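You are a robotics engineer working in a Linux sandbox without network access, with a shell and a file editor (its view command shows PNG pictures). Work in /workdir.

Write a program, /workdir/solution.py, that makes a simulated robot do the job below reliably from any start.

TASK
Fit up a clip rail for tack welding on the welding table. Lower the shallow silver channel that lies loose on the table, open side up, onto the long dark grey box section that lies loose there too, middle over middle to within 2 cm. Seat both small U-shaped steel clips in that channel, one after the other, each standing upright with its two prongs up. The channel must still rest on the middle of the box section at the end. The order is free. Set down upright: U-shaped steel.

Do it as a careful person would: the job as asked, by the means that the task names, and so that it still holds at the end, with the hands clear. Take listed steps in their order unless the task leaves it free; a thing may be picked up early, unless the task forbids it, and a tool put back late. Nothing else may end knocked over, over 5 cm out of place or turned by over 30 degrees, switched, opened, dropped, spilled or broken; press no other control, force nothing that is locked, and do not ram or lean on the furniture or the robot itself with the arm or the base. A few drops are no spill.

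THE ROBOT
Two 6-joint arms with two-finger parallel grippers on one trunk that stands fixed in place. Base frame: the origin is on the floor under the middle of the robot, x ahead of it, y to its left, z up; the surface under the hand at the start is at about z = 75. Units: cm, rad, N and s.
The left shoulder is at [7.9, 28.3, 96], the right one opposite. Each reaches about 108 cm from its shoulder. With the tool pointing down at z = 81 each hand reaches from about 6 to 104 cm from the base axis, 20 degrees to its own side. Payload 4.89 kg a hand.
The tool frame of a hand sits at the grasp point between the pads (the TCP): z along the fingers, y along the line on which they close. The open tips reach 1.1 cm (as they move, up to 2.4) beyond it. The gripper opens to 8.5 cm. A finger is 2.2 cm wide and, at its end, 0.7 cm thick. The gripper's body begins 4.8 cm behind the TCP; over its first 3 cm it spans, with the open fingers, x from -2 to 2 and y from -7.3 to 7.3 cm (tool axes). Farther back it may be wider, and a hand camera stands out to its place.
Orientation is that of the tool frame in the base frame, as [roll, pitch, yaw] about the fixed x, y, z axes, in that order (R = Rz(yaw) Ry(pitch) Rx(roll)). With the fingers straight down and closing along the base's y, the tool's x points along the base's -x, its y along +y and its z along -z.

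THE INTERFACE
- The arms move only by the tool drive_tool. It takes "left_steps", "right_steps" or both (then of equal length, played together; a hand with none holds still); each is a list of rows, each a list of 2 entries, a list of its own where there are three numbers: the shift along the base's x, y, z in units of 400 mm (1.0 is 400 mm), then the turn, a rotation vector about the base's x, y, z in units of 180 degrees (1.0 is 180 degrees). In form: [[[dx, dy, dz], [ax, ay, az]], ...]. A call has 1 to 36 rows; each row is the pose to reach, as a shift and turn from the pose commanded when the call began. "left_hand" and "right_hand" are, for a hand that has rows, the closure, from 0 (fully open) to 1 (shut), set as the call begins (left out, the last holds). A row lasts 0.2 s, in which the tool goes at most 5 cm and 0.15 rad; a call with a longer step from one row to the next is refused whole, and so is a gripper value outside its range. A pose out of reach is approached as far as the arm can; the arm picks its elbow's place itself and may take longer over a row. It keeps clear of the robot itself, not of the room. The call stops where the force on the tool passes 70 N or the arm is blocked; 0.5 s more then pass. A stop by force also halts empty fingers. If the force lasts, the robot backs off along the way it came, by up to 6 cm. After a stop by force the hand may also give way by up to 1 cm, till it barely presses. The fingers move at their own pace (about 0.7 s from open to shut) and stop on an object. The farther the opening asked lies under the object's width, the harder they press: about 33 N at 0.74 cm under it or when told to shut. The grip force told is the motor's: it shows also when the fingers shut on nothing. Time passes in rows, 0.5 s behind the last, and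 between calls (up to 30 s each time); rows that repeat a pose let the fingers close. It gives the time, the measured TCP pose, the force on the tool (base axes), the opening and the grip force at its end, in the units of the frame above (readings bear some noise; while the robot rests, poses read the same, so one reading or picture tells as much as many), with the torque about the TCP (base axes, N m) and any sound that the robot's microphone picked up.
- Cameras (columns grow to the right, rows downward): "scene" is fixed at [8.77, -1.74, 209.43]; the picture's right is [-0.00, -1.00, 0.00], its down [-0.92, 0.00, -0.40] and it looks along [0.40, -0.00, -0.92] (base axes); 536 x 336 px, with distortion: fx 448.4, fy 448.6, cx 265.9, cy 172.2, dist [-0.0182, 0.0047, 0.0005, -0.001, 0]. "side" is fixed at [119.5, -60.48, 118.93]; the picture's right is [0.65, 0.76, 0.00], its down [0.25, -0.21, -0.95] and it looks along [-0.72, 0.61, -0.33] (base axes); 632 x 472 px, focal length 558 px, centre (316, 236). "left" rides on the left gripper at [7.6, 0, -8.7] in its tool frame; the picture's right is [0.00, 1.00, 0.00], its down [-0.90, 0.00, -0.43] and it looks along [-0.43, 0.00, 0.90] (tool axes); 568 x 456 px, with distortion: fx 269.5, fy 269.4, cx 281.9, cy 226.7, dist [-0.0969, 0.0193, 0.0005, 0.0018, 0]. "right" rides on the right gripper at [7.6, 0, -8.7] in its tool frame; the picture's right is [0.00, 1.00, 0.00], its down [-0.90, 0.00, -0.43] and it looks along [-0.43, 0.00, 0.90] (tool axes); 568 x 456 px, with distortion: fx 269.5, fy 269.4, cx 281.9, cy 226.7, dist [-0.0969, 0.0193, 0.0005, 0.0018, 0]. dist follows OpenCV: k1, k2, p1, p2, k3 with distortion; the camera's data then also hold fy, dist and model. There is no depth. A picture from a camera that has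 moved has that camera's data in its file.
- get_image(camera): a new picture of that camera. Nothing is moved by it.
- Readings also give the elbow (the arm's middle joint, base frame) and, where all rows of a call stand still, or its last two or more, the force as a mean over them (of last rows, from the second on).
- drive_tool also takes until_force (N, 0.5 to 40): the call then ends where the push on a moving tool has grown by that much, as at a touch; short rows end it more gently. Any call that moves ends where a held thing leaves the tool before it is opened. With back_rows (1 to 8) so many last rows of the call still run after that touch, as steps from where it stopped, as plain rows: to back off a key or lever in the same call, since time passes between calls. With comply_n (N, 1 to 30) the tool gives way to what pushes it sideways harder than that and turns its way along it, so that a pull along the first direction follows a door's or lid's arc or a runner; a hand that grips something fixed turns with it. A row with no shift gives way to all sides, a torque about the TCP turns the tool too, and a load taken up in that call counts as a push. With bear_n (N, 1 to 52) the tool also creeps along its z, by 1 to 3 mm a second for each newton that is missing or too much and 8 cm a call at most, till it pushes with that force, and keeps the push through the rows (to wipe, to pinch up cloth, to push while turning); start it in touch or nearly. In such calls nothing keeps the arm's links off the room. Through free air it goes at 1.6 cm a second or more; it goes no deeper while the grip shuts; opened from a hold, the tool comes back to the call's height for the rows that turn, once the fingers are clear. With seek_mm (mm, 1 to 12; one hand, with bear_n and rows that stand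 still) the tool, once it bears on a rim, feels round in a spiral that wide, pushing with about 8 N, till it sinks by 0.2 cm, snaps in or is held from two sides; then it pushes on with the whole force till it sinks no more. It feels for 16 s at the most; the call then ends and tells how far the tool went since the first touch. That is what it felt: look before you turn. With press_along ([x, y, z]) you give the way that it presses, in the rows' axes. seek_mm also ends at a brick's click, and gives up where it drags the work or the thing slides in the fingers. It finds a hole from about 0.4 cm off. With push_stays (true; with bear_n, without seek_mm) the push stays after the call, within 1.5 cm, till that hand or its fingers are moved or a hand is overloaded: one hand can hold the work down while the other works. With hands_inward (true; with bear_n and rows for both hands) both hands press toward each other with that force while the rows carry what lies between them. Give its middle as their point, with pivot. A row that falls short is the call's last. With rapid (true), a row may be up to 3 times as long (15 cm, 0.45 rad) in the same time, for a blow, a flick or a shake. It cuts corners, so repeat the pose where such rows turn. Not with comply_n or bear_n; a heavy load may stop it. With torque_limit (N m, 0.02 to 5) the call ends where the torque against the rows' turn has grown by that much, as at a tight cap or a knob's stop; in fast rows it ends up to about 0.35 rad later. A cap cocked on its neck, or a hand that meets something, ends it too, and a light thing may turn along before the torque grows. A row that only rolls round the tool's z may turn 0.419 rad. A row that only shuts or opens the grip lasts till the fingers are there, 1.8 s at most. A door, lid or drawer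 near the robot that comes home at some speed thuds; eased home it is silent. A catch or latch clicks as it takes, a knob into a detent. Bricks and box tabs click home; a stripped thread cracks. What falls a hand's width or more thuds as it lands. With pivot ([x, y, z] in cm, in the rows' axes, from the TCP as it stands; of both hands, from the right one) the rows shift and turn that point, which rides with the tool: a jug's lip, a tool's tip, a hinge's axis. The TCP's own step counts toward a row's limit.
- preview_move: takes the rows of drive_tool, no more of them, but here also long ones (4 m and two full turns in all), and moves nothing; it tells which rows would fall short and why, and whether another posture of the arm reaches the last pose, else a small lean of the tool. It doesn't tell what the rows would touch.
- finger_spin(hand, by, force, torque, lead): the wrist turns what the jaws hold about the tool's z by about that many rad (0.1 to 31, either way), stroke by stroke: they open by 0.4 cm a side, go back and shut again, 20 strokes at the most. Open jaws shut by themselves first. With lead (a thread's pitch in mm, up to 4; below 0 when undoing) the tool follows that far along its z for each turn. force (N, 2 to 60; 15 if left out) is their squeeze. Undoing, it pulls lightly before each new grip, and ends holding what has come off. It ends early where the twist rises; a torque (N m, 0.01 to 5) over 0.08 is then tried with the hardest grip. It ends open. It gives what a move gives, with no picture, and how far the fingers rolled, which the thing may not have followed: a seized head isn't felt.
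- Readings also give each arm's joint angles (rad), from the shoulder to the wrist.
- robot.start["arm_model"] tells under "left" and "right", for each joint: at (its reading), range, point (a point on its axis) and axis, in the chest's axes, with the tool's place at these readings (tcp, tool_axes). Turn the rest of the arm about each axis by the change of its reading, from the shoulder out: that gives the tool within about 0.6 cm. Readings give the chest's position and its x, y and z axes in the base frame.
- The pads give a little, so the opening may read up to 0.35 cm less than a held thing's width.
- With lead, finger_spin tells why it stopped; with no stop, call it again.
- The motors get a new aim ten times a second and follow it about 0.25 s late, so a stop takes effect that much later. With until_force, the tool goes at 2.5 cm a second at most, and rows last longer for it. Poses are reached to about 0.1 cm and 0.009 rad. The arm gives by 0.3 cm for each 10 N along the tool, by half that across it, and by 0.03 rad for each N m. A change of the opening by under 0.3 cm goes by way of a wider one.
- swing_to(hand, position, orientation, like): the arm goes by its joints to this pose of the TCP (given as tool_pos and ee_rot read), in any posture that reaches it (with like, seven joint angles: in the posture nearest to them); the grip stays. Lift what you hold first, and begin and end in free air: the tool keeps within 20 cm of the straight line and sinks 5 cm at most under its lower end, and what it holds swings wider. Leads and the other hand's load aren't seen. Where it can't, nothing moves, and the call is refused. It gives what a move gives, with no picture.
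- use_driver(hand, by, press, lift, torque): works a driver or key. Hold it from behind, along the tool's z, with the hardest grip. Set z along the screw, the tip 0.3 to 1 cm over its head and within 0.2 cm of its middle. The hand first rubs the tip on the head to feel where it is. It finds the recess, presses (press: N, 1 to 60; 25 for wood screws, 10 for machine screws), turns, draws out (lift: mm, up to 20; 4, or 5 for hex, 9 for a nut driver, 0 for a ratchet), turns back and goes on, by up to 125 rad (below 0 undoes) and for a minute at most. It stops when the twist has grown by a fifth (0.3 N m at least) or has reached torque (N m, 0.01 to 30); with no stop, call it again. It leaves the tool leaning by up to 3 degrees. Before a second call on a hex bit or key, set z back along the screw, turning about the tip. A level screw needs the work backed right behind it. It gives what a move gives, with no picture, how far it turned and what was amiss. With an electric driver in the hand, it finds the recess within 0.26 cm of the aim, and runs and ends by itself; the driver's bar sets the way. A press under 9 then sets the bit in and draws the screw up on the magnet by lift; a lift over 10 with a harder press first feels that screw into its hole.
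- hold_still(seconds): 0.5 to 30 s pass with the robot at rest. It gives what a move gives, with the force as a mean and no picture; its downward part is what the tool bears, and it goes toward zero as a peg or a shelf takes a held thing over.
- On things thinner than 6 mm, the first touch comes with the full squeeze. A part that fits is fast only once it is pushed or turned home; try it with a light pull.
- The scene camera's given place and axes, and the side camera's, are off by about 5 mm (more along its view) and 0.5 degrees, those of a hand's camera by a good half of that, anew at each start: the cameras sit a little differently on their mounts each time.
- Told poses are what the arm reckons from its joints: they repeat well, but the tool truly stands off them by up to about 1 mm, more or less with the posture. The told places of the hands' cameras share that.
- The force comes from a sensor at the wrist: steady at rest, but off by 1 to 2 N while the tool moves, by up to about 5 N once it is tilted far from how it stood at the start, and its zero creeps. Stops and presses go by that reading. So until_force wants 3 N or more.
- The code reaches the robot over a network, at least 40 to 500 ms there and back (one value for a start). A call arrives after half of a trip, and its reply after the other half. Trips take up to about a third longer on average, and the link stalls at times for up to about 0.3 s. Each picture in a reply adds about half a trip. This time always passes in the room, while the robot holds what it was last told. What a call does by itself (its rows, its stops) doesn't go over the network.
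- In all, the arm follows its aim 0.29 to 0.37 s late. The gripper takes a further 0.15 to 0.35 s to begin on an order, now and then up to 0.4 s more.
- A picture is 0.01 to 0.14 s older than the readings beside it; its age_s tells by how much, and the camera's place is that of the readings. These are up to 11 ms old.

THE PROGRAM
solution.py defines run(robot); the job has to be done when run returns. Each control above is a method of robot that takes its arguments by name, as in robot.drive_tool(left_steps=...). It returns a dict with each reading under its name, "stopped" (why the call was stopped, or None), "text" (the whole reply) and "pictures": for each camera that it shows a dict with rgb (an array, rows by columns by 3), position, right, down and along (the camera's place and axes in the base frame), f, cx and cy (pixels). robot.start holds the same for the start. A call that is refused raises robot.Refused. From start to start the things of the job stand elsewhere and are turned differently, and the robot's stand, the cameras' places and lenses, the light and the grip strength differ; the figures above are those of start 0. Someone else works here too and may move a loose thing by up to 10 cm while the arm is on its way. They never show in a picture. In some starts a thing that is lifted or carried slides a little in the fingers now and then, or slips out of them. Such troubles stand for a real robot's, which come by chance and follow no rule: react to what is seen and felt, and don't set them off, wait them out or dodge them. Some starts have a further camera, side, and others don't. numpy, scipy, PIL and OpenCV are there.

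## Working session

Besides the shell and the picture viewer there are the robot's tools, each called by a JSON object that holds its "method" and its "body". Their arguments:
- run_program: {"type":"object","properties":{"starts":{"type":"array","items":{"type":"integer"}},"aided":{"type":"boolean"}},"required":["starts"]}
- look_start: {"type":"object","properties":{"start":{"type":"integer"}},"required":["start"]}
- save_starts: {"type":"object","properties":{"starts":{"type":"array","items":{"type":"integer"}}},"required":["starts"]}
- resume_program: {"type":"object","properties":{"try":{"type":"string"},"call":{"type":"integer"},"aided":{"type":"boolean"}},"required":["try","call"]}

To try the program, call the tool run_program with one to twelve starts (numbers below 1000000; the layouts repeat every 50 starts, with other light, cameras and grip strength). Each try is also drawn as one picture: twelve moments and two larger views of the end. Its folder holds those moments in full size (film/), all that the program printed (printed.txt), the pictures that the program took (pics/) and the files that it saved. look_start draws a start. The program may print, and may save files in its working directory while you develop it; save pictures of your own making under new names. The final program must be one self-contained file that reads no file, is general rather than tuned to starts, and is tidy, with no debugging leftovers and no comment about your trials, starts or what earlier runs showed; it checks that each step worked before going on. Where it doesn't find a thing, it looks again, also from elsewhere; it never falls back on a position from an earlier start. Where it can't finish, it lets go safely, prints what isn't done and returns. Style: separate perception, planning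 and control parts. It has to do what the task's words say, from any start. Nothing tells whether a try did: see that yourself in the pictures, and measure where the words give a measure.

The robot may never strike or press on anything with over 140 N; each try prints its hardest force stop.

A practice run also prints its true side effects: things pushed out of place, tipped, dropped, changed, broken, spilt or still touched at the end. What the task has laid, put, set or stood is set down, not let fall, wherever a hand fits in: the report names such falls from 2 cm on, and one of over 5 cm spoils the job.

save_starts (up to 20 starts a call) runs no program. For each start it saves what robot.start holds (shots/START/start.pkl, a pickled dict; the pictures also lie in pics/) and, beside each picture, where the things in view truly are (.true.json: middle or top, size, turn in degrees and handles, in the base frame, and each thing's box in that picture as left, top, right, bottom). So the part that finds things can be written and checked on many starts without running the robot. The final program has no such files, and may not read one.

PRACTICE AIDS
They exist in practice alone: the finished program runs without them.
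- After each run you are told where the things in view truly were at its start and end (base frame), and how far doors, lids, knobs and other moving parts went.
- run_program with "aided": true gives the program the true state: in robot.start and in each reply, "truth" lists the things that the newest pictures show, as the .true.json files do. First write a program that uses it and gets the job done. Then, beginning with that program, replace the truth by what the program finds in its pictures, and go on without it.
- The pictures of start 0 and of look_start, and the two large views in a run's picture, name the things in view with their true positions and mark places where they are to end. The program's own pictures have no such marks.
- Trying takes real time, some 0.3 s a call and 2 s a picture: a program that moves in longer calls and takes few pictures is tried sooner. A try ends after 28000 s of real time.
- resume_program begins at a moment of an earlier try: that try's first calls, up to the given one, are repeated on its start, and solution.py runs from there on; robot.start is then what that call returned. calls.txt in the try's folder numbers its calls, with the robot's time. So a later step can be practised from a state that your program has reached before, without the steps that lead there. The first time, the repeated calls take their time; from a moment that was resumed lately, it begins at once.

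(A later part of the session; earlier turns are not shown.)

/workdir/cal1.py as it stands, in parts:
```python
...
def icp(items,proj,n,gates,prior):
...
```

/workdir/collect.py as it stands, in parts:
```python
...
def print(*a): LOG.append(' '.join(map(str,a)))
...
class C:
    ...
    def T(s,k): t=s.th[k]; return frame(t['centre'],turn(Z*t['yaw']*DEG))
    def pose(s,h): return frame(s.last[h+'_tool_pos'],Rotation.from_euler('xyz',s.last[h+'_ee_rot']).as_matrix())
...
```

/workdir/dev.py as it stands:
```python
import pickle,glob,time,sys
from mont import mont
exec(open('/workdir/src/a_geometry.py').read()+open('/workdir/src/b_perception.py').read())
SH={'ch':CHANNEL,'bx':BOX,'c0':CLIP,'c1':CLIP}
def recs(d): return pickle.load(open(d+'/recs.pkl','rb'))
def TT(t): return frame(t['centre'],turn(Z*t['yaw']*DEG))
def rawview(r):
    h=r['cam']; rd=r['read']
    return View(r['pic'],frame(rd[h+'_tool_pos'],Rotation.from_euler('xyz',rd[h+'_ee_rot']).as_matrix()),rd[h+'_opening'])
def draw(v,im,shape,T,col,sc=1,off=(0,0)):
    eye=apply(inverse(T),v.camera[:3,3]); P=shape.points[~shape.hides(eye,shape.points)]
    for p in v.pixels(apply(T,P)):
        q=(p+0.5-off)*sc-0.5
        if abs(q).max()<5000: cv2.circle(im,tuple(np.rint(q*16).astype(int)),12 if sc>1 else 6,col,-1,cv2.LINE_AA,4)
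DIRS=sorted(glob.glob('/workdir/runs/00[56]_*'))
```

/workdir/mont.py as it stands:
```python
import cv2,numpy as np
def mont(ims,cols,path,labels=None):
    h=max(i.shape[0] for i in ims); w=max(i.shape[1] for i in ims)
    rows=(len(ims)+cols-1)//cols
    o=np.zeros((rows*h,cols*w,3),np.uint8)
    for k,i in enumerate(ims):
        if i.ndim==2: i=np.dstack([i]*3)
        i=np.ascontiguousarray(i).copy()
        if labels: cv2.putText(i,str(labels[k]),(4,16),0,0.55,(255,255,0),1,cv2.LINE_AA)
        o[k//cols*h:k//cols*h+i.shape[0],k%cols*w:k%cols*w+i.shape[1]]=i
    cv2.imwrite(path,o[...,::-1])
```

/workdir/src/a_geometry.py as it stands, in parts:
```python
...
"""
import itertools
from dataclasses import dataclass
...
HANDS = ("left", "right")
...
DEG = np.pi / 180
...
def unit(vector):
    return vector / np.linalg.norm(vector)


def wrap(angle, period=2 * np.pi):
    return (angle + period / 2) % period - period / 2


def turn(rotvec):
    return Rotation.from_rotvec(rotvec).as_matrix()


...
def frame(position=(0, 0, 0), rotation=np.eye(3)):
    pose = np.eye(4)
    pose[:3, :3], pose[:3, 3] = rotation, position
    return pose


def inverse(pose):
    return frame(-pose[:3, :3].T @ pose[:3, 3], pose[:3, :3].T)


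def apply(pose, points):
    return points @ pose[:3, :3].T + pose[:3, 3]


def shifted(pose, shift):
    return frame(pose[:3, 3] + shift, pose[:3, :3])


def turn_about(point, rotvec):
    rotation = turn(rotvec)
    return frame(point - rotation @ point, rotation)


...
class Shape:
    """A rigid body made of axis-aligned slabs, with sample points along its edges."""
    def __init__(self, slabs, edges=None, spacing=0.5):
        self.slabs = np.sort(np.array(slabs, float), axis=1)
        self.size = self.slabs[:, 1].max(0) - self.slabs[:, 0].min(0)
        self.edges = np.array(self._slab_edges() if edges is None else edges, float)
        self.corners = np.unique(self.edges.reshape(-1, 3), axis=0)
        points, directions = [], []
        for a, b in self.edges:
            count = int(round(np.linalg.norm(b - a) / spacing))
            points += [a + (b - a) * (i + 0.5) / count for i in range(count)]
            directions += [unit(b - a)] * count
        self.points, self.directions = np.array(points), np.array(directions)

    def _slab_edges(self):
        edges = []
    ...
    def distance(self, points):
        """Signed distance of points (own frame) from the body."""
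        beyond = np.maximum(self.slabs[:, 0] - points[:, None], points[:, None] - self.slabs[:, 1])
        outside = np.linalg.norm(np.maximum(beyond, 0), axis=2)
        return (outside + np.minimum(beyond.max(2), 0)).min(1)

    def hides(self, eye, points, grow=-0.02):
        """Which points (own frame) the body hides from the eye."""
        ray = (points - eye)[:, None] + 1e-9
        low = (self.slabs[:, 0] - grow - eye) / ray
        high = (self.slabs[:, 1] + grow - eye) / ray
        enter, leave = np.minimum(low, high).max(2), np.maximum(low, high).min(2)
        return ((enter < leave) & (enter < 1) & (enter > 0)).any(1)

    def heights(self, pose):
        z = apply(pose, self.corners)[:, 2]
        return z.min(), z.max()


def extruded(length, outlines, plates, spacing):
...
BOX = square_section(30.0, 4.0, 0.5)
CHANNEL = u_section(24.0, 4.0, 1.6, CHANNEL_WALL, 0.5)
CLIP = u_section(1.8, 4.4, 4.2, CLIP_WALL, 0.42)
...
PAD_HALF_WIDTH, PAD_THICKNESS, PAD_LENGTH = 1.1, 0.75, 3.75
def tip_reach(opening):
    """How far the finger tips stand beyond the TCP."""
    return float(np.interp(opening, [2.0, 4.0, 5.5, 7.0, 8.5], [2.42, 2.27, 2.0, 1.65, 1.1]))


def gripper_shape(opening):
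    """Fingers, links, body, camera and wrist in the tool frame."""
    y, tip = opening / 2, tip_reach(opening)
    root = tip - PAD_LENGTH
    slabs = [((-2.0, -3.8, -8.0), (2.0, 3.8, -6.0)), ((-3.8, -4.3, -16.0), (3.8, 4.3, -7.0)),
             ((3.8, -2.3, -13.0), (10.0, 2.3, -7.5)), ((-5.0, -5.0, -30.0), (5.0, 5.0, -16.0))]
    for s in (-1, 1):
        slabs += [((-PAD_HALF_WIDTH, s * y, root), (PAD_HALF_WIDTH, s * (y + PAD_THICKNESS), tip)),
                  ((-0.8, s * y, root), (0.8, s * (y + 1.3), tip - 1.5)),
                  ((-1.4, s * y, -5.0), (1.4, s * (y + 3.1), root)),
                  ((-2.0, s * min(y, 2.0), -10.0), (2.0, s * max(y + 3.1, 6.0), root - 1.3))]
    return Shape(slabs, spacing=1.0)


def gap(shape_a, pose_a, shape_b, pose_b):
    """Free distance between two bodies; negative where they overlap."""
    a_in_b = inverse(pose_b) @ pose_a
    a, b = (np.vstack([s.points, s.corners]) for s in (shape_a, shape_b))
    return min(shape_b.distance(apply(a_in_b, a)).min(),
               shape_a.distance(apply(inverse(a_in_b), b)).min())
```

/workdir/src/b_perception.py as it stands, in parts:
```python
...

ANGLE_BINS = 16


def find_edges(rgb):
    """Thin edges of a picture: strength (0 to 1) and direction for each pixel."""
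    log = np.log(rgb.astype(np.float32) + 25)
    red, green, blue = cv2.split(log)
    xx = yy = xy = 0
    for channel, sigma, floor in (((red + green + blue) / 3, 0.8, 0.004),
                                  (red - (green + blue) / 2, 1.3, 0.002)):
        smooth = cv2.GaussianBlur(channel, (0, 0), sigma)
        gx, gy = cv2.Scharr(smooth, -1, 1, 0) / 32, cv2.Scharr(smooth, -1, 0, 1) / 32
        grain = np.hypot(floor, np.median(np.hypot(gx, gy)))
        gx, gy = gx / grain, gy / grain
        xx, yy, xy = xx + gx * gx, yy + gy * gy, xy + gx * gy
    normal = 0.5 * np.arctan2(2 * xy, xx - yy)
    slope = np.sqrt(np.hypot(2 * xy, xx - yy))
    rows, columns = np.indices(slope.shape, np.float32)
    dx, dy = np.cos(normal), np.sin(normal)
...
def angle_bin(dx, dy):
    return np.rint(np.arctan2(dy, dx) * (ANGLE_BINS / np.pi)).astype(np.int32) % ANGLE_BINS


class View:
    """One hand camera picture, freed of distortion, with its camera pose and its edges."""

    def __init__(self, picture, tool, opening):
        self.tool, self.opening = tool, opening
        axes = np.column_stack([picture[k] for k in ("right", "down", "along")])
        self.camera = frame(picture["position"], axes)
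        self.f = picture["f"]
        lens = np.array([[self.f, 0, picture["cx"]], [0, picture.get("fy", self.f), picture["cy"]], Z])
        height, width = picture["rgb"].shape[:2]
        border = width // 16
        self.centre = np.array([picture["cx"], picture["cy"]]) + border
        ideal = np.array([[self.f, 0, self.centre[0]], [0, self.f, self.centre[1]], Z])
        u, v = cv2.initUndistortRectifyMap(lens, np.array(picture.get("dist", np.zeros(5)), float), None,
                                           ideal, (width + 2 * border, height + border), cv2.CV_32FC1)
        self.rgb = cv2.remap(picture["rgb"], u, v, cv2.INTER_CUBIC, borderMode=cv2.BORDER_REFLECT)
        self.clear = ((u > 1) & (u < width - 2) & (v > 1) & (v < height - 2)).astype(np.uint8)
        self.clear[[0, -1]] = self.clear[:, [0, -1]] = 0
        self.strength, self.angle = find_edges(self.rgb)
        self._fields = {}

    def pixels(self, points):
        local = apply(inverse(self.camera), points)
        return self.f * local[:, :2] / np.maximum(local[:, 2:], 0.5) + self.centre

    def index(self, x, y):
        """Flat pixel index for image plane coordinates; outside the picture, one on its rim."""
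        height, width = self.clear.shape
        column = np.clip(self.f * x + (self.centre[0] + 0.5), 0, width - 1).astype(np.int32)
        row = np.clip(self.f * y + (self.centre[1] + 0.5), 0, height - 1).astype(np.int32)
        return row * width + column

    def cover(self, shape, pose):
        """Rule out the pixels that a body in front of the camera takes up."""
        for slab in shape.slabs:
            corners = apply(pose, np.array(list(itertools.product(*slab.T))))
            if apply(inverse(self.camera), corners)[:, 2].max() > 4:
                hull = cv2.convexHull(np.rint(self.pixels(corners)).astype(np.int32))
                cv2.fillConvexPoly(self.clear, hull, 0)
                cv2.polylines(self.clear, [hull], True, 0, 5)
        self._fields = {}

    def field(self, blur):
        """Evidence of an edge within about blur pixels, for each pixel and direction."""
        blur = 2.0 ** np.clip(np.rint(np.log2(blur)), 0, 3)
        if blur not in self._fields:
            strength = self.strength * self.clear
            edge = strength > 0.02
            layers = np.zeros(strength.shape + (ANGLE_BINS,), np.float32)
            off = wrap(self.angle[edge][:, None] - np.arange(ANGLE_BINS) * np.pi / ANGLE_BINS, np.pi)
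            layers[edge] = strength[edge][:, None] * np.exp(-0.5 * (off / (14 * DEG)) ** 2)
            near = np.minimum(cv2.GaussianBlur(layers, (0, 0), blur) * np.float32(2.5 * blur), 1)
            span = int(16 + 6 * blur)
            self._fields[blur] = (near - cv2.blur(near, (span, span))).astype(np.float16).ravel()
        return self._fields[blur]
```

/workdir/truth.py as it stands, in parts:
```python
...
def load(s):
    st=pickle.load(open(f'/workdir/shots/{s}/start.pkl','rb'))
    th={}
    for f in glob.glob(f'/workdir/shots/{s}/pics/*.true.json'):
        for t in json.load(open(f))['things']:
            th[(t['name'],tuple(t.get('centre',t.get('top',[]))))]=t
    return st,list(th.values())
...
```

View /workdir/v/a.png

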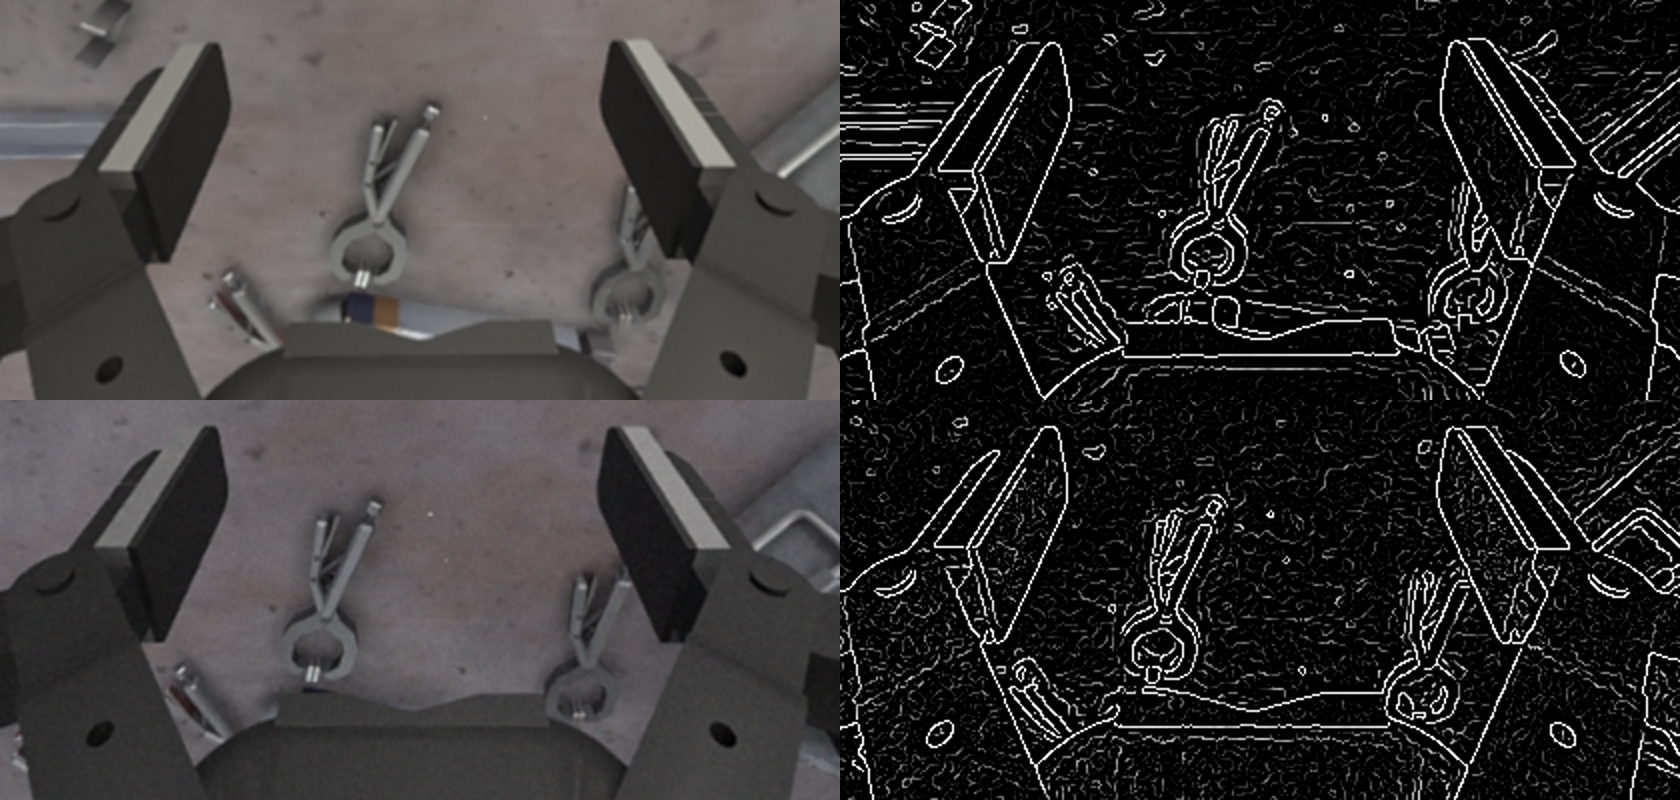

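```bash
cd /workdir; cat > cal2.py <<'E'
from cal1 import *
cal=pickle.load(open('cal.pkl','rb'))
V=[]
for (d,h),(x,n) in cal.items():
    r=[r for r in recs(d) if r['cam']==h][1]; v=rawview(r); v.camera=v.camera@frame(x[:3],turn(x[3:]*DEG)); V.append(v)
    if len(V)<3: print((inverse(v.tool)@rawview(r).camera).round(3))
lines={'bright in':((1.1,4.4,-2.4),(1.1,4.4,0.8),Y),'bright out':((1.1,5.0,-2.4),(1.1,5.0,0.8),Y),'bright root':((1.1,4.45,-2.65),(1.1,4.95,-2.65),Z),
 'tip side':((1.1,4.45,1.1),(1.1,4.9,1.1),Z),'tip':((0.8,4.25,1.1),(-0.8,4.25,1.1),Y),'far':((-1.1,4.25,-2.4),(-1.1,4.25,0.7),Y),
 'palm':((2,1.0,-4.8),(2,1.6,-4.8),X),'link':((1.95,3.5,-4.2),(1.95,2.7,-5.2),Y)}
for k,(a,b,free) in lines.items():
    a,b=np.array(a),np.array(b); P=a+np.linspace(0,1,12)[:,None]*(b-a); D=np.tile(unit(b-a),(12,1))
    P=np.vstack([P,P*[1,-1,1]]);D=np.vstack([D,D*[1,-1,1]])
    def proj(v,x,P): return v.pixels(apply(v.tool,P+x[0]*free*np.c_[np.ones(len(P)),np.sign(P[:,1]),np.ones(len(P))]))
    x,rms,n=icp([(v,P,D) for v in V],proj,1,[9,6,4,3,3,3,3],np.ones(1)*3); print(k,x.round(3),round(rms,2),n/len(V)/24)
E
python3 cal2.py
```

```text
[[-2.00e-03 -9.03e-01 -4.30e-01  7.53e+00]
 [ 1.00e+00 -2.00e-03 -1.00e-03  8.80e-02]
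 [ 0.00e+00 -4.30e-01  9.03e-01 -8.67e+00]
 [ 0.00e+00  0.00e+00  0.00e+00  1.00e+00]]
[[-1.00e-03 -9.03e-01 -4.30e-01  7.63e+00]
 [ 1.00e+00 -0.00e+00 -1.00e-03  6.10e-02]
 [ 1.00e-03 -4.30e-01  9.03e-01 -8.69e+00]
 [ 0.00e+00  0.00e+00  0.00e+00  1.00e+00]]
bright in [-0.028] 1.22 0.8424479166666666
bright out [0.003] 1.37 0.7434895833333334
bright root [-0.148] 1.49 0.5703125
tip side [-0.377] 1.48 0.6653645833333334
tip [0.045] 1.44 0.828125
far [0.071] 1.38 0.7799479166666666
palm [-0.039] 1.3 0.21223958333333334
link [-0.042] 1.43 0.4908854166666667
```

```bash
cd /workdir; cat > cal3.py <<'E'
from cal1 import *
cal=pickle.load(open('cal.pkl','rb'))
acc=[0,0,0];N=0
for i,((d,h),(x,n)) in enumerate(cal.items()):
    rs=[r for r in recs(d) if r['cam']==h]; vs=[rawview(r) for r in rs[:8]]
    M=np.array([inverse(v.tool)@v.camera for v in vs])
    if i<8: print(M[:,:3,3].mean(0).round(2),M[:,:3,3].std(0).round(3),M[:,:3,2].mean(0).round(3),M[:,:3,2].std(0).round(4))
    if n<7: continue
    for v in vs[:3]:
        v.camera=v.camera@frame(x[:3],turn(x[3:]*DEG)); N+=1
        for j,(xs) in enumerate((1.1,1.95)):
            z,y=np.mgrid[2:-7:-0.02,-7:7:0.02]; P=np.c_[np.full(z.size,xs),y.ravel(),z.ravel()]
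            u=v.pixels(apply(v.tool,P)).astype(np.float32).reshape(z.shape+(2,)); acc[j]=acc[j]+cv2.remap(v.rgb.astype(np.float32),u,None,1)
ims=[]
for a in acc[:2]:
    im=np.clip(a/N*1.5,0,255).astype(np.uint8)
    for k in range(0,15): im[::5,k*50:k*50+1]=(255,255,0); im[k*50:k*50+1,::5]=(255,255,0)
    ims.append(im)
mont(ims,2,'v/a.png')
E
python3 cal3.py
```

```text
[ 7.63  0.08 -8.66] [0.094 0.012 0.02 ] [-0.43  -0.001  0.903] [0.0008 0.0008 0.0004]
[ 7.64  0.06 -8.69] [0.009 0.012 0.025] [-0.43  -0.001  0.903] [0.0005 0.0003 0.0002]
[ 7.52 -0.03 -8.63] [0.009 0.023 0.031] [-0.431 -0.001  0.902] [0.0003 0.0007 0.0002]
[ 7.6  -0.02 -8.67] [0.029 0.053 0.031] [-0.43   0.     0.903] [0.0009 0.001  0.0005]
[ 7.62  0.1  -8.65] [0.081 0.041 0.032] [-0.43  -0.001  0.903] [0.0006 0.0014 0.0003]
[ 7.64  0.09 -8.67] [0.013 0.02  0.012] [-0.43  -0.     0.903] [0.0001 0.0006 0.0001]
[ 7.56 -0.08 -8.65] [0.011 0.021 0.017] [-0.43   0.001  0.903] [0.     0.0009 0.    ]
[ 7.6  -0.03 -8.67] [0.033 0.034 0.033] [-0.431  0.001  0.902] [0.0007 0.0009 0.0003]
```

View /workdir/v/a.png

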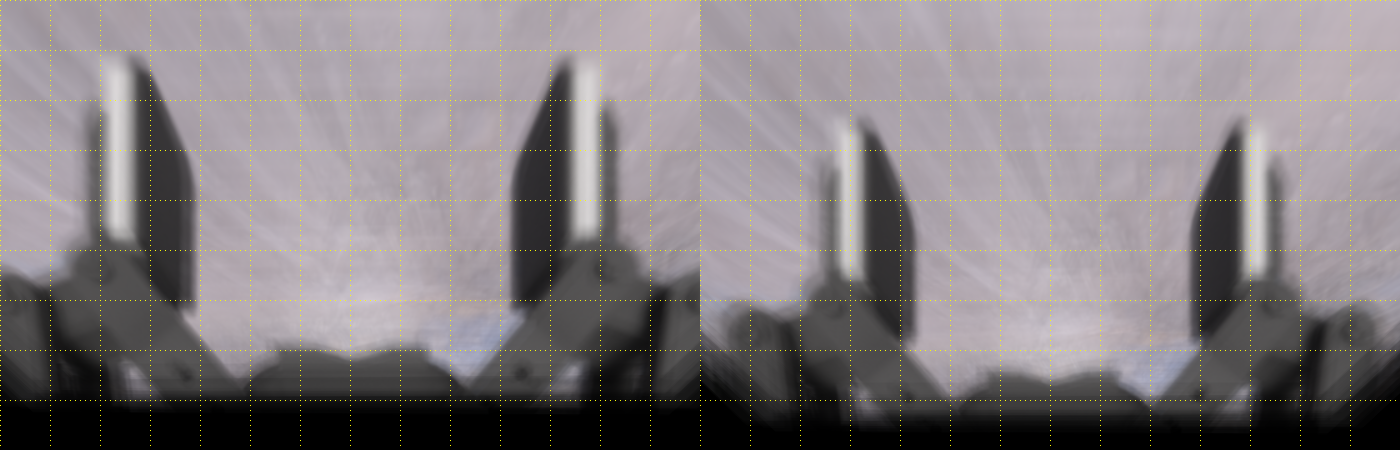

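```bash
cd /workdir; python3 - <<'E'
s=open('src/a_geometry.py').read()
s=s.replace("""    slabs = [((-2.0, -3.8, -8.0), (2.0, 3.8, -6.0)), ((-3.8, -4.3, -16.0), (3.8, 4.3, -7.0)),""","""    slabs = [((-2.0, -3.8, -8.0), (2.0, 3.8, -5.3)), ((-3.8, -4.3, -16.0), (3.8, 4.3, -7.0)),""")
s=s.replace('''def gap(shape_a, pose_a, shape_b, pose_b):
    """Free distance between two bodies; negative where they overlap."""
    a_in_b = inverse(pose_b) @ pose_a
    a, b = (np.vstack([s.points, s.corners]) for s in (shape_a, shape_b))
    return min(shape_b.distance(apply(a_in_b, a)).min(),
               shape_a.distance(apply(inverse(a_in_b), b)).min())
''','''@dataclass(eq=False)
class Body:
    """A shape at a pose."""

    shape: Shape
    pose: np.ndarray

    @property
    def centre(self):
        return self.pose[:3, 3]

    @property
    def corners(self):
        return apply(self.pose, self.shape.corners)

    @property
    def foot(self):
        return self.corners[:, 2].min()

    @property
    def top(self):
        return self.corners[:, 2].max()

    @property
    def tilt(self):
        return np.arccos(np.clip(self.pose[2, 2], -1, 1))

    def gap(self, other):
        """Free distance to another body; negative where they overlap."""
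        return min(b.shape.distance(apply(inverse(b.pose) @ a.pose, a.shape.outline)).min()
                   for a, b in ((self, other), (other, self)))
''')
s=s.replace('''
    def heights(self, pose):
        z = apply(pose, self.corners)[:, 2]
        return z.min(), z.max()
''','')
s=s.replace('''np.array(points), np.array(directions)
''','''np.array(points), np.array(directions)
        self.outline = np.vstack([self.points, self.corners])
''')
open('src/a_geometry.py','w').write(s)
s=open('src/b_perception.py').read()
s=s[:s.index('class View')]+'''class View:
    """One hand camera picture, freed of distortion, with its camera pose and its edges."""

    def __init__(self, picture):
        axes = np.column_stack([picture[k] for k in ("right", "down", "along")])
        self.camera = frame(picture["position"], axes)
        self.f = picture["f"]
        lens = np.array([[self.f, 0, picture["cx"]], [0, picture.get("fy", self.f), picture["cy"]], Z])
        height, width = picture["rgb"].shape[:2]
        border = width // 16
        self.centre = np.array([picture["cx"], picture["cy"]]) + border
        ideal = np.array([[self.f, 0, self.centre[0]], [0, self.f, self.centre[1]], Z])
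        u, v = cv2.initUndistortRectifyMap(lens, np.array(picture.get("dist", np.zeros(5)), float), None,
                                           ideal, (width + 2 * border, height + border), cv2.CV_32FC1)
        self.rgb = cv2.remap(np.asarray(picture["rgb"], np.uint8), u, v, cv2.INTER_CUBIC,
                             borderMode=cv2.BORDER_REFLECT)
        self.clear = ((u > 1) & (u < width - 2) & (v > 1) & (v < height - 2)).astype(np.uint8)
        self.clear[[0, -1]] = self.clear[:, [0, -1]] = 0
        self.strength, self.angle = find_edges(self.rgb)
        self._fields = {}

    def pixels(self, points):
        local = apply(inverse(self.camera), points)
        return self.f * local[..., :2] / np.maximum(local[..., 2:], 0.5) + self.centre

    def scale(self, point):
        """Pixels per cm at a point."""
        return self.f / max(apply(inverse(self.camera), point)[2], 8.0)

    def index(self, pixels):
        """Flat index of each pixel; outside the picture, of one on its rim."""
        height, width = self.clear.shape
        column = np.clip(pixels[..., 0] + 0.5, 0, width - 1).astype(np.int32)
        row = np.clip(pixels[..., 1] + 0.5, 0, height - 1).astype(np.int32)
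        return row * width + column

    def behind(self, body):
        """This view without the pixels that a body in the foreground takes up."""
        view = copy.copy(self)
        view.clear, view._fields = self.clear.copy(), {}
        for slab in body.shape.slabs:
            corners = apply(body.pose, np.array(list(itertools.product(*slab.T))))
            if apply(inverse(self.camera), corners)[:, 2].max() > 4:
                hull = cv2.convexHull(np.rint(self.pixels(corners)).astype(np.int32))
                cv2.fillConvexPoly(view.clear, hull, 0)
                cv2.polylines(view.clear, [hull], True, 0, 4)
        return view

    def without(self, bodies):
        """This view without the edges that the given bodies account for."""
        view = copy.copy(self)
        view.strength, view._fields = self.strength.copy(), {}
        along, across = np.meshgrid(np.linspace(-0.6, 0.6, 19), np.arange(-2.5, 2.6, 0.7))
        for body in bodies:
            points, tangents, lengths = self.edges_of(body, bodies)
            spots = (self.pixels(points) + along.reshape(-1, 1, 1) * tangents * lengths[:, None]
                     + across.reshape(-1, 1, 1) * tangents[:, ::-1] * (-1, 1))
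            index = self.index(spots)
            off = wrap(self.angle.ravel()[index] - np.arctan2(tangents[:, 1], tangents[:, 0]), np.pi)
            view.strength.ravel()[index[abs(off) < 15 * DEG]] = 0
        return view

    def edges_of(self, body, others=()):
        """A body's visible edge points, with their directions and lengths in the picture."""
        points = apply(body.pose, body.shape.points)
        pixels = self.pixels(points)
        shown = self.clear.ravel()[self.index(pixels)] > 0
        for other in {body, *others}:
            into = inverse(other.pose)
            shown[shown] = ~other.shape.hides(apply(into, self.camera[:3, 3]), apply(into, points[shown]))
        points = points[shown]
        steps = self.pixels(points + body.shape.steps[shown] @ body.pose[:3, :3].T) - pixels[shown]
        lengths = np.linalg.norm(steps, axis=1) + 1e-6
        return points, steps / lengths[:, None], lengths

    def evidence(self, index, bins, blur=1):
        """How clearly an edge of the given direction lies within about blur pixels."""
        blur = 2.0 ** np.clip(np.rint(np.log2(blur)), 0, 3)
        if blur not in self._fields:
            strength = self.strength * self.clear
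            edge = strength > 0.02
            layers = np.zeros(strength.shape + (ANGLE_BINS,), np.float32)
            off = wrap(self.angle[edge][:, None] - np.arange(ANGLE_BINS) * np.pi / ANGLE_BINS, np.pi)
            layers[edge] = strength[edge][:, None] * np.exp(-0.5 * (off / (14 * DEG)) ** 2)
            near = np.minimum(cv2.GaussianBlur(layers, (0, 0), blur) * np.float32(2.5 * blur), 1)
            span = int(24 + 6 * blur)
            self._fields[blur] = np.rint(127 * (near - cv2.blur(near, (span, span)))).astype(np.int8).ravel()
        return self._fields[blur][index * ANGLE_BINS + bins] * np.float32(1 / 127)


@dataclass(eq=False)
class Match(Body):
    """A body as fitted to pictures: score is the share of its edges that they bear out."""

    score: float = 0.0


def rate(body, views, others=()):
    found, expected = 0.0, 40.0
    for view in views:
        points, tangents, lengths = view.edges_of(body, others)
        pixels = view.pixels(points) + NUDGES[:, None]
        found += (view.evidence(view.index(pixels), angle_bin(*tangents.T)) @ lengths).max()
        expected += lengths.sum()
    return Match(body.shape, body.pose, found / expected)


def fit(body, views, freedom, others=(), reach=0.6, axes=np.eye(3)):
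    """Pull a body onto the edges within reach (cm) of its own.

    freedom holds the likely shifts along and turns about the given axes; zero locks one.
    """
    basis = np.kron(np.eye(2), axes) * freedom
    moved = np.zeros(6)
    for share in (1.0, 0.8, 0.6, 0.45, 0.3, 0.2):
        normal, pull = np.eye(6), -moved
        for view in views:
            points, tangents, lengths = view.edges_of(body, others)
            if len(points) < 4:
                continue
            span = max(2.5, share * reach * view.scale(body.centre))
            scan = np.linspace(-span, span, 2 * int(2 * span) + 1)
            pixels, across = view.pixels(points), tangents[:, ::-1] * (-1, 1)
            profile = view.evidence(view.index(pixels + scan[:, None, None] * across), angle_bin(*tangents.T))
            profile = profile * (1 - 0.6 * (scan[:, None] / span) ** 2)
            weights = np.maximum(profile.max(0), 0) ** 2 * lengths / (4 * span)
            motions = basis.T[:, None, :3] + np.cross(basis.T[:, None, 3:], points - body.centre)
            slopes = ((view.pixels(points + 0.01 * motions) - pixels) * across).sum(2) * 100
            normal += (slopes * weights) @ slopes.T
            pull += (slopes * weights) @ scan[profile.argmax(0)]
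        change = np.linalg.solve(normal, pull)
        moved, twist = moved + change, basis @ change
        body = Body(body.shape, shifted(turn_about(body.centre, twist[3:]) @ body.pose, twist[:3]))
    return rate(body, views, others)


def pad_edges(opening):
    """The edges of the finger pads that a hand camera sees, in the tool frame."""
    y, tip, edges = opening / 2, tip_reach(opening) - 0.15, []
    root, x = tip - PAD_LENGTH, PAD_HALF_WIDTH
    for a, b in (((x, y + 0.13, root), (x, y + 0.13, tip - 0.2)), ((x, y + 0.75, root), (x, y + 0.75, tip - 0.2)),
                 ((-x, y + 0.05, root + 0.2), (-x, y + 0.05, tip - 0.3)), ((0.9, y, tip), (-0.9, y, tip)),
                 ((x, y + 0.15, root), (x, y + 0.7, root)), ((x, y + 0.15, tip - 0.1), (x, y + 0.7, tip - 0.1))):
        edges += [(a, b), (np.multiply(a, (1, -1, 1)), np.multiply(b, (1, -1, 1)))]
    return Shape([((0, 0, -9), (0, 0, -9))], edges, 0.1)


def mount_error(views_and_tools, opening):
    """How far (tool axes) a hand camera sits off its told place, judged by where it sees the pads."""
    views = []
    for view, tool in views_and_tools:
        views.append(copy.copy(view))
        views[-1].camera = inverse(tool) @ view.camera
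    pads, axes = pad_edges(opening), views[0].camera[:3, :3]
    sideways, ahead = np.arange(-1.2, 1.21, 0.08), np.arange(-1.8, 1.81, 0.15)
    shifts = np.array(list(itertools.product(sideways, sideways, ahead))) @ axes.T
    support = 0
    for view in views:
        points, tangents, lengths = (a[::2] for a in view.edges_of(Body(pads, frame())))
        support += view.evidence(view.index(view.pixels(points + shifts[:, None])), angle_bin(*tangents.T), 2) @ lengths
    fits = [fit(Body(pads, frame(shifts[i])), views, SHIFT_ONLY, reach=0.12) for i in np.argsort(-support)[:8]]
    best = max(fits, key=lambda match: match.score)
    return (-best.centre if best.score > 0.3 else np.zeros(3)), best.score


class EdgeVolume:
    """The edges of several views, cast back into a block of space above the table."""

    STEP = 0.4

    def __init__(self, views, low, high):
        self.low = np.array(low, float)
        ticks = [np.arange(a, b + self.STEP, self.STEP, dtype=np.float32) for a, b in zip(low, high)]
        grid = np.stack(np.meshgrid(*ticks, indexing="ij"), -1).transpose(2, 0, 1, 3)
        self.size, grid = grid.shape[:3], grid.reshape(-1, 3)
        self.rays, self.total, self._support = [], np.full(len(grid), 3.0, np.float32), {}
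        for view in views:
            pixels = view.pixels(grid)
            index = view.index(pixels)
            cells = np.flatnonzero(view.clear.ravel()[index]).astype(np.int32)
            if len(cells):
                weight = view.f / np.linalg.norm(grid[cells] - view.camera[:3, 3], axis=1).astype(np.float32)
                plane = ((pixels[cells] - view.centre) / view.f).T.astype(np.float32, order="C")
                self.rays.append((view, cells, index[cells], plane, weight, 0.3 * np.percentile(weight, 75)))
                self.total[cells] += weight

    def support(self, direction):
        """Mean evidence, in each cell (z, x, y), of an edge that runs in this direction."""
        key = abs(EDGE_DIRECTIONS @ direction).argmax()
        if key not in self._support:
            sums = np.zeros(len(self.total), np.float32)
            for view, cells, index, (x, y), weight, blur in self.rays:
                d = (EDGE_DIRECTIONS[key] @ view.camera[:3, :3]).astype(np.float32)
                dx, dy = d[0] - x * d[2], d[1] - y * d[2]
                length = np.minimum(np.sqrt(dx * dx + dy * dy), 1)
                sums[cells] += weight * length * view.evidence(index, angle_bin(dx, dy), max(blur, 2))
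            self._support[key] = (127 * sums / self.total).astype(np.int8).reshape(self.size)
        return self._support[key]

    def search(self, shape, rotations, feet, count):
        """The likeliest poses among the rotations, with the lowest point between the heights in feet."""
        rows, columns = self.size[1:]
        best, which = np.zeros((rows, columns), np.float32), np.zeros((rows, columns, 2))
        ...


'''
open('src/b_perception.py','w').write(s)
E
sed -i 's/^import itertools/import copy\nimport itertools/; s/points, directions = \[\], \[\]/points, steps = [], []/; s/directions += \[unit(b - a)\] \* count/steps += [(b - a) \/ max(count, 1)] * count/; s/self.points, self.directions = np.array(points), np.array(directions)/self.points, self.steps = np.array(points), np.array(steps)/' src/a_geometry.py
python3 - <<'E'
s=open('/workdir/src/b_perception.py').read()
s=s.replace('''ANGLE_BINS = 16
''','''ANGLE_BINS = 16
NUDGES = np.array(list(itertools.product((-1, 0, 1), repeat=2)))
ON_LEVEL = np.array([1, 1, 0, 0, 0, 0.3])
SHIFT_ONLY = np.array([1, 1, 1, 0, 0, 0])
ANY_WAY = np.array([1, 1, 1, 0.3, 0.3, 0.3])


def sphere_points(step, limit):
    """Unit vectors about a step apart, up to the limit's angle from the z axis."""
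    vectors = []
    for polar in np.arange(0, limit + 1e-6, step):
        count = 4 * int(np.ceil(np.pi / 2 * np.sin(polar) / step - 1e-6)) or 1
        vectors += [turn(Z * 2 * np.pi * i / count) @ turn(Y * polar) @ Z for i in range(count)]
    return np.array(vectors)


EDGE_DIRECTIONS = np.array([d for d in sphere_points(11.25 * DEG, np.pi / 2) if d @ (1e-4, 1e-2, 1) > 0])
''')
s=s[:s.index('        rows, columns = self.size[1:]')]+'''        depth, rows, columns = self.size
        keep = thinned(shape)
        levels, peaks = int((feet[1] - feet[0]) / self.STEP) + 1, []
        for rotation in rotations:
            height = feet[0] - (shape.corners @ rotation[2]).min()
            offsets = np.rint((shape.points[keep] @ rotation.T + (height - self.low[2]) * Z) / self.STEP)
            supports = [self.support(axis) for axis in rotation.T]
            sums = np.zeros((levels, rows, columns), np.int16)
            for (i, j, k), axis in zip(offsets.astype(int).tolist(), abs(shape.steps[keep]).argmax(1)):
                block = supports[axis][k:k + levels, max(i, 0):max(rows + i, 0), max(j, 0):max(columns + j, 0)]
                a, b, c = block.shape
                sums[:a, max(-i, 0):max(-i, 0) + b, max(-j, 0):max(-j, 0) + c] += block
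            plan = sums.max(0)
            tops = np.argwhere((plan == cv2.dilate(plan, np.ones((7, 7), np.uint8))) & (plan > 0))
            for i, j in tops[np.argsort(-plan[tuple(tops.T)])[:count // 2 + 1]]:
                place = np.array([*self.low[:2], height]) + self.STEP * np.array([i, j, sums[:, i, j].argmax()])
                peaks.append((plan[i, j], Body(shape, frame(place, rotation))))
        bodies = []
        for _, body in sorted(peaks, key=lambda peak: -peak[0]):
            if all(mismatch(body, other) > 0.8 + shape.size[0] / 15 for other in bodies):
                bodies.append(body)
                if len(bodies) == count:
                    break
        return bodies


def thinned(shape):
    """Indices of a shape's edge points, less those that lie close to another of their direction."""
    keep, axes = [], abs(shape.steps).argmax(1)
    for i, point in enumerate(shape.points):
        room = np.where(np.arange(3) == axes[i], 0.3 + shape.size / 30, 0.35)
        if not any(axes[j] == axes[i] and (abs(shape.points[j] - point) < room).all() for j in keep):
            keep.append(i)
    return keep


def mismatch(a, b):
    """How far the corners of two placings of one shape lie from each other at most."""
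    return np.linalg.norm(a.corners[:, None] - b.corners, axis=2).min(1).max()


def headings(attitude, step, period=np.pi):
    return [turn(Z * yaw) @ attitude for yaw in np.arange(0, period - 1e-6, step)]


'''
open('/workdir/src/b_perception.py','w').write(s)
s=open('/workdir/dev.py').read()
s=s[:s.index('def rawview')]+'''def tool(r): h=r['cam']; rd=r['read']; return frame(rd[h+'_tool_pos'],Rotation.from_euler('xyz',rd[h+'_ee_rot']).as_matrix())
def opening(r): return r['read'][r['cam']+'_opening']
def mounts(R): return {h:mount_error([(View(r['pic']),tool(r)) for r in R[:6] if r['cam']==h],8.5) for h in HANDS}
def mkview(r,m):
    v=View(r['pic']); T=tool(r); v.camera=shifted(v.camera,T[:3,:3]@m[r['cam']][0]); return v.behind(Body(gripper_shape(opening(r)),T))
def draw(v,im,b,col,sc=1,off=(0,0),others=()):
    for p in v.pixels(v.edges_of(b,others)[0]):
        q=(p+0.5-off)*sc-0.5
        if abs(q).max()<5000: cv2.circle(im,tuple(np.rint(q*16).astype(int)),12 if sc>1 else 6,col,-1,cv2.LINE_AA,4)
DIRS=sorted(glob.glob('/workdir/runs/00[56]_*'))
np.set_printoptions(suppress=True,linewidth=200)
'''
open('/workdir/dev.py','w').write(s)
E
cat > cal4.py <<'E'
from dev import *
cal=pickle.load(open('cal.pkl','rb')); E=[];out={}
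for d in DIRS:
    R=recs(d); t=time.time(); m=mounts(R); out[d]=m; t=time.time()-t
    for h in HANDS:
        r=[r for r in R if r['cam']==h][0]; M=inverse(tool(r))@View(r['pic']).camera; x,n=cal[d,h]
        Mt=M@frame(x[:3],turn(x[3:]*DEG)); Me=shifted(M,m[h][0])
        p=np.array([0,0,2.]); e=apply(Me@inverse(Mt),p)-p; e0=apply(M@inverse(Mt),p)-p
        E.append(np.r_[e,e0,m[h][1],n])
E=np.array(E); print(t); print(E[E[:,-1]>=7].round(2)); print(E[E[:,-1]>=7].mean(0).round(3),E[E[:,-1]>=7].std(0).round(3),E[:,6].min()); pickle.dump(out,open('mounts.pkl','wb'))
E
python3 cal4.py
```

```text
1.8737897872924805
[[ 0.07 -0.08 -0.04 -0.08  0.02  0.17  0.48  9.  ]
 [ 0.03  0.04 -0.05  0.13  0.01 -0.02  0.46 13.  ]
 [-0.05 -0.02 -0.16 -0.39 -0.21  0.61  0.47 13.  ]
 [-0.08 -0.07 -0.06 -0.06  0.13  0.19  0.5   9.  ]
 [-0.04 -0.19  0.15 -0.07  0.01  0.36  0.47  7.  ]
 [-0.01  0.04 -0.09 -0.34  0.04  0.51  0.47  7.  ]
 [-0.    0.15 -0.14 -0.06  0.13  0.32  0.49  9.  ]
 [ 0.03 -0.04 -0.06  0.57 -0.25 -0.47  0.47  9.  ]
 [-0.01 -0.11 -0.01  0.04  0.06  0.48  0.49  9.  ]
 [-0.02 -0.08  0.06  0.27  0.08 -0.15  0.5   9.  ]
 [ 0.06 -0.11 -0.09  0.1   0.17 -0.28  0.47  7.  ]
 [ 0.26 -0.02 -0.18 -0.07  0.03  0.13  0.5   7.  ]
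 [ 0.15 -0.09 -0.14  0.25 -0.15  0.01  0.46  7.  ]
 [-0.07 -0.08 -0.09  0.14 -0.16 -0.34  0.47  9.  ]
 [-0.11  0.11 -0.11 -0.31  0.03  0.6   0.5   9.  ]
 [-0.08  0.01 -0.21  0.46 -0.03 -0.68  0.45  7.  ]
 [ 0.18 -0.01 -0.11  0.1  -0.01  0.08  0.45  9.  ]
 [-0.08 -0.08 -0.14 -0.13 -0.13 -0.13  0.45  7.  ]]
[ 0.014 -0.036 -0.082  0.031 -0.012  0.079  0.476  8.667] [0.097 0.081 0.084 0.247 0.118 0.361 0.017 1.795] 0.41853928922628575
```

```bash
cd /workdir; sed -i 's/tip_reach(opening) - 0.15, \[\]/tip_reach(opening) - 0.08, []/' src/b_perception.py; python3 cal4.py | tail -1; cat > t_survey.py <<'E'
from dev import *
import resource
MM=pickle.load(open('mounts.pkl','rb'))
for d in DIRS[int(sys.argv[1])::2]:
    R=recs(d); t=time.time(); V=[mkview(r,MM[d]) for r in R[:6]]; tr=R[5]['truth']
    vol=EdgeVolume(V,(30,-58,75),(120,58,79.4)); o=[]
    for name,s,step,n,keys in (('bx',BOX,2,8,['bx']),('ch',CHANNEL,2.5,8,['ch']),('cl',CLIP,11.25,30,['c0','c1'])):
        c=vol.search(s,headings(np.eye(3),step*DEG),(75,75),n)
        m=[(fit(b,V,ON_LEVEL),i) for i,b in enumerate(c)]; m.sort(key=lambda a:-a[0].score)
        T=[Body(s,TT(tr[k])) for k in keys]
        for b in T:
            g=[(x,i) for x,i in m if mismatch(x,b)<1.5]
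            o.append(f'{name} {g[0][0].score:.2f} e{mismatch(g[0][0],b):.2f} #{g[0][1]}' if g else name+' MISSED')
        f=[x for x,i in m if all(mismatch(x,b)>=1.5 for b in T)][0]
        o.append(f'(f {f.score:.2f} d{min(np.linalg.norm(f.centre-b.centre) for b in T):.0f})')
    print(d[-7:],' '.join(o),f'{time.time()-t:.0f}s',flush=True)
print(resource.getrusage(0).ru_maxrss/1e3)
E
export OMP_NUM_THREADS=1 OPENBLAS_NUM_THREADS=1; python3 t_survey.py 0 & python3 t_survey.py 1; wait
```

```text
[ 0.012 -0.039 -0.011  0.031 -0.012  0.079  0.476  8.667] [0.093 0.082 0.088 0.247 0.118 0.361 0.017 1.795] 0.418397035954951
_start3 bx 0.53 e0.27 #0 (f 0.39 d4) ch 0.37 e0.12 #0 (f 0.27 d4) cl 0.40 e0.32 #1 cl 0.40 e0.26 #0 (f 0.24 d12) 2s
_start1 bx 0.33 e0.21 #0 (f 0.21 d53) ch 0.41 e0.26 #0 (f 0.29 d3) cl 0.42 e0.24 #0 cl 0.40 e0.17 #2 (f 0.20 d20) 2s
_start9 bx 0.43 e0.08 #0 (f 0.29 d6) ch 0.44 e0.12 #0 (f 0.31 d3) cl 0.37 e0.05 #1 cl 0.37 e0.07 #0 (f 0.19 d4) 2s
_start4 bx 0.48 e0.13 #0 (f 0.37 d4) ch 0.42 e0.22 #0 (f 0.31 d4) cl 0.40 e0.14 #0 cl 0.33 e0.12 #1 (f 0.26 d4) 2s
start10 bx 0.29 e0.17 #0 (f 0.21 d33) ch 0.43 e0.15 #0 (f 0.37 d2) cl 0.33 e0.19 #0 cl 0.35 e0.16 #1 (f 0.21 d49) 2s
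start11 bx 0.65 e0.20 #0 (f 0.58 d7) ch 0.44 e0.15 #0 (f 0.31 d4) cl 0.39 e0.13 #1 cl 0.39 e0.18 #0 (f 0.23 d19) 2s
start15 bx 0.53 e0.09 #0 (f 0.43 d3) ch 0.42 e0.28 #0 (f 0.32 d4) cl 0.37 e0.21 #1 cl 0.42 e0.15 #0 (f 0.22 d11) 2s
start19 bx 0.36 e0.26 #0 (f 0.25 d6) ch 0.49 e0.14 #0 (f 0.33 d3) cl 0.39 e0.12 #1 cl 0.40 e0.06 #0 (f 0.19 d52) 2s
_start2 bx 0.41 e0.15 #0 (f 0.22 d30) ch 0.36 e0.18 #0 (f 0.30 d3) cl 0.41 e0.14 #0 cl 0.34 e0.15 #1 (f 0.25 d14) 2s
start20 bx 0.55 e0.18 #0 (f 0.41 d4) ch 0.37 e0.28 #0 (f 0.23 d4) cl 0.35 e0.18 #1 cl 0.33 e0.26 #0 (f 0.17 d53) 2s
start28 bx 0.40 e0.19 #0 (f 0.32 d3) ch 0.40 e0.17 #0 (f 0.32 d4) cl 0.43 e0.20 #1 cl 0.43 e0.17 #0 (f 0.19 d10) 2s
start33 bx 0.58 e0.21 #0 (f 0.47 d3) ch 0.45 e0.07 #0 (f 0.34 d4) cl 0.40 e0.14 #1 cl 0.31 e0.32 #2 (f 0.25 d12) 2s
start34 bx 0.52 e0.17 #0 (f 0.44 d3) ch 0.37 e0.32 #0 (f 0.28 d5) cl 0.43 e0.13 #1 cl 0.42 e0.19 #0 (f 0.20 d40) 2s
_start6 bx 0.38 e0.17 #0 (f 0.28 d4) ch 0.37 e0.15 #0 (f 0.24 d4) cl 0.37 e0.17 #0 cl 0.30 e0.08 #1 (f 0.17 d31) 2s
_start7 bx 0.38 e0.22 #0 (f 0.30 d6) ch 0.42 e0.33 #0 (f 0.31 d3) cl 0.35 e0.16 #0 cl 0.35 e0.25 #1 (f 0.19 d41) 2s
425.176
_start8 bx 0.54 e0.10 #0 (f 0.43 d4) ch 0.45 e0.18 #0 (f 0.32 d3) cl 0.44 e0.14 #0 cl 0.34 e0.25 #1 (f 0.26 d17) 2s
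436.864
```

```bash
cd /workdir; python3 - <<'E'
s=open('src/b_perception.py').read()
s=s.replace('''    """A body as fitted to pictures: score is the share of its edges that they bear out."""

    score: float = 0.0
''','''    """A body as fitted to pictures, which bear out the share score of its length pixels of edge."""

    score: float = 0.0
    length: float = 0.0

    @property
    def merit(self):
        return (self.score - CHANCE_SCORE) * self.length
''')
s=s.replace("found / expected)","found / expected, expected)")
s=s.replace("ANGLE_BINS = 16\n","ANGLE_BINS = 16\nCHANCE_SCORE = 0.15\n")
s=s.replace('''def pad_edges(opening):''','''def best_move(body, views, moves, others=(), slack=0.15):
    """The body after that one of the rigid moves which lays it best onto the edges."""
    support = 0
    for view in views:
        points, tangents, lengths = view.edges_of(body, others)
        index = view.index(view.pixels(points @ moves[:, :3, :3].transpose(0, 2, 1) + moves[:, None, :3, 3]))
        evidence = view.evidence(index, angle_bin(*tangents.T), slack * view.scale(body.centre))
        support = support + np.where(view.clear.ravel()[index], evidence, CHANCE_SCORE) @ lengths
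    return Body(body.shape, moves[np.argmax(support)] @ body.pose)


def pad_edges(opening):''')
open('src/b_perception.py','w').write(s)
E
cat > t_track.py <<'E'
from dev import *
import collections
MM=pickle.load(open('mounts.pkl','rb')); rng=np.random.default_rng(0)
S=collections.defaultdict(list)
def ends(s): 
    e=Shape(s.slabs,[e for e in s.edges if e[0,0]==e[1,0]]); return e
EN={BOX:ends(BOX),CHANNEL:ends(CHANNEL)}
for d in DIRS[int(sys.argv[1])::2]:
    for r in recs(d)[6:]:
        a,k=r['tag'].split(); tr=r['truth']
        if any(t['tilt']>3 for t in tr.values()): continue
        B={n:Body(SH[n],TT(tr[n])) for n in SH}; v0=mkview(r,MM[d])
        if a in('hover','near'): ks=[k]
        elif a=='stage': ks=['bx']
        elif a=='over': ks=['ch','bx'] if k!='ch' else []
        else: ks=list({'bx','ch',k})
        for n in ks:
            if np.linalg.norm(B[n].centre[:2]-tool(r)[:2,3])>9: continue
            oth=[B[m] for m in B if m!=n]; v=v0.without(oth) if n[1] in '01' else v0
            b=Body(SH[n],shifted(turn_about(B[n].centre,Z*rng.normal()*0.3/max(SH[n].size))@B[n].pose,np.r_[rng.normal(size=2)*0.18,0]))
            m=fit(b,[v],ON_LEVEL,oth); fs=[]
            for _ in range(4):
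                an=rng.uniform(0,7); f=Body(SH[n],shifted(turn_about(b.centre,Z*rng.normal()*0.2*rng.integers(2))@b.pose,turn(Z*an)@X*rng.uniform(1.5,7)))
                f=fit(f,[v],ON_LEVEL,oth)
                if mismatch(f,B[n])>1 and (n[1] in '01' or abs(apply(inverse(B[n].pose),f.centre)[1])>0.7): fs.append(f.score)
            es=rate(Body(EN[SH[n]],m.pose),[v],oth).score if SH[n] in EN else 0
            S[a+' '+('ch' if k=='ch' else 'cl')+' '+('cl' if n[1] in '01' else n)].append((m.score,mismatch(m,B[n]),max(fs+[0]),m.length,es))
pickle.dump(dict(S),open(f'/tmp/S{sys.argv[1]}.pkl','wb'))
E
cat > t_show.py <<'E'
import pickle,numpy as np
A,B=[pickle.load(open(f'/tmp/S{i}.pkl','rb')) for i in (0,1)]
for k in A:
    a=np.array(A[k]+B.get(k,[])); p=lambda c,q:np.percentile(a[:,c],q).round(2)
    print(f'{k:14s}',len(a),'true',p(0,[0,10,50]),'err',p(1,[50,90,100]),'false',p(2,[50,90,100]),'len',p(3,[0,50]).round(),'ends',p(4,[0,10,50]))
E
export OMP_NUM_THREADS=1 OPENBLAS_NUM_THREADS=1; time (python3 t_track.py 0 & python3 t_track.py 1; wait); python3 t_show.py
```

```text
hover ch ch    19 true [0.38 0.4  0.47] err [0.24 0.37 0.39] false [0.09 0.15 0.24] len [1699. 1807.] ends [0.33 0.34 0.37]
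near ch ch     19 true [0.18 0.32 0.41] err [0.21 0.3  0.41] false [0.1  0.2  0.23] len [1712. 2227.] ends [0.14 0.16 0.35]
stage ch bx    13 true [0.31 0.36 0.47] err [0.17 0.21 0.25] false [0.12 0.2  0.22] len [1376. 1418.] ends [0.21 0.29 0.42]
placed ch ch   15 true [0.4  0.43 0.53] err [0.25 0.33 0.34] false [0.14 0.17 0.2 ] len [1452. 1676.] ends [0.36 0.38 0.44]
placed ch bx   17 true [0.35 0.39 0.5 ] err [0.24 0.38 0.42] false [0.08 0.26 0.31] len [145. 476.] ends [0.25 0.29 0.42]
hover cl cl    35 true [0.35 0.37 0.43] err [0.13 0.19 0.23] false [0.08 0.19 0.22] len [383. 405.] ends [0. 0. 0.]
near cl cl     35 true [0.27 0.31 0.34] err [0.12 0.2  0.27] false [0.09 0.13 0.14] len [570. 596.] ends [0. 0. 0.]
over cl ch     29 true [0.25 0.31 0.4 ] err [0.13 0.27 0.32] false [0.09 0.17 0.2 ] len [1995. 2149.] ends [0.24 0.26 0.39]
over cl bx     29 true [0.06 0.31 0.49] err [0.17 0.26 0.91] false [0.15 0.27 0.32] len [ 693. 1103.] ends [0.25 0.35 0.45]
placed cl ch   32 true [0.15 0.26 0.46] err [0.19 0.31 0.38] false [0.05 0.16 0.23] len [1743. 1833.] ends [0.25 0.29 0.37]
placed cl cl   27 true [0.25 0.28 0.34] err [0.14 0.27 0.41] false [0.07 0.12 0.14] len [414. 425.] ends [0. 0. 0.]
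placed cl bx   32 true [0.15 0.31 0.46] err [0.16 0.3  1.08] false [0.06 0.16 0.24] len [600. 893.] ends [0.25 0.36 0.47]
real	0m12.676s
user	0m22.472s
sys	0m2.038s
```

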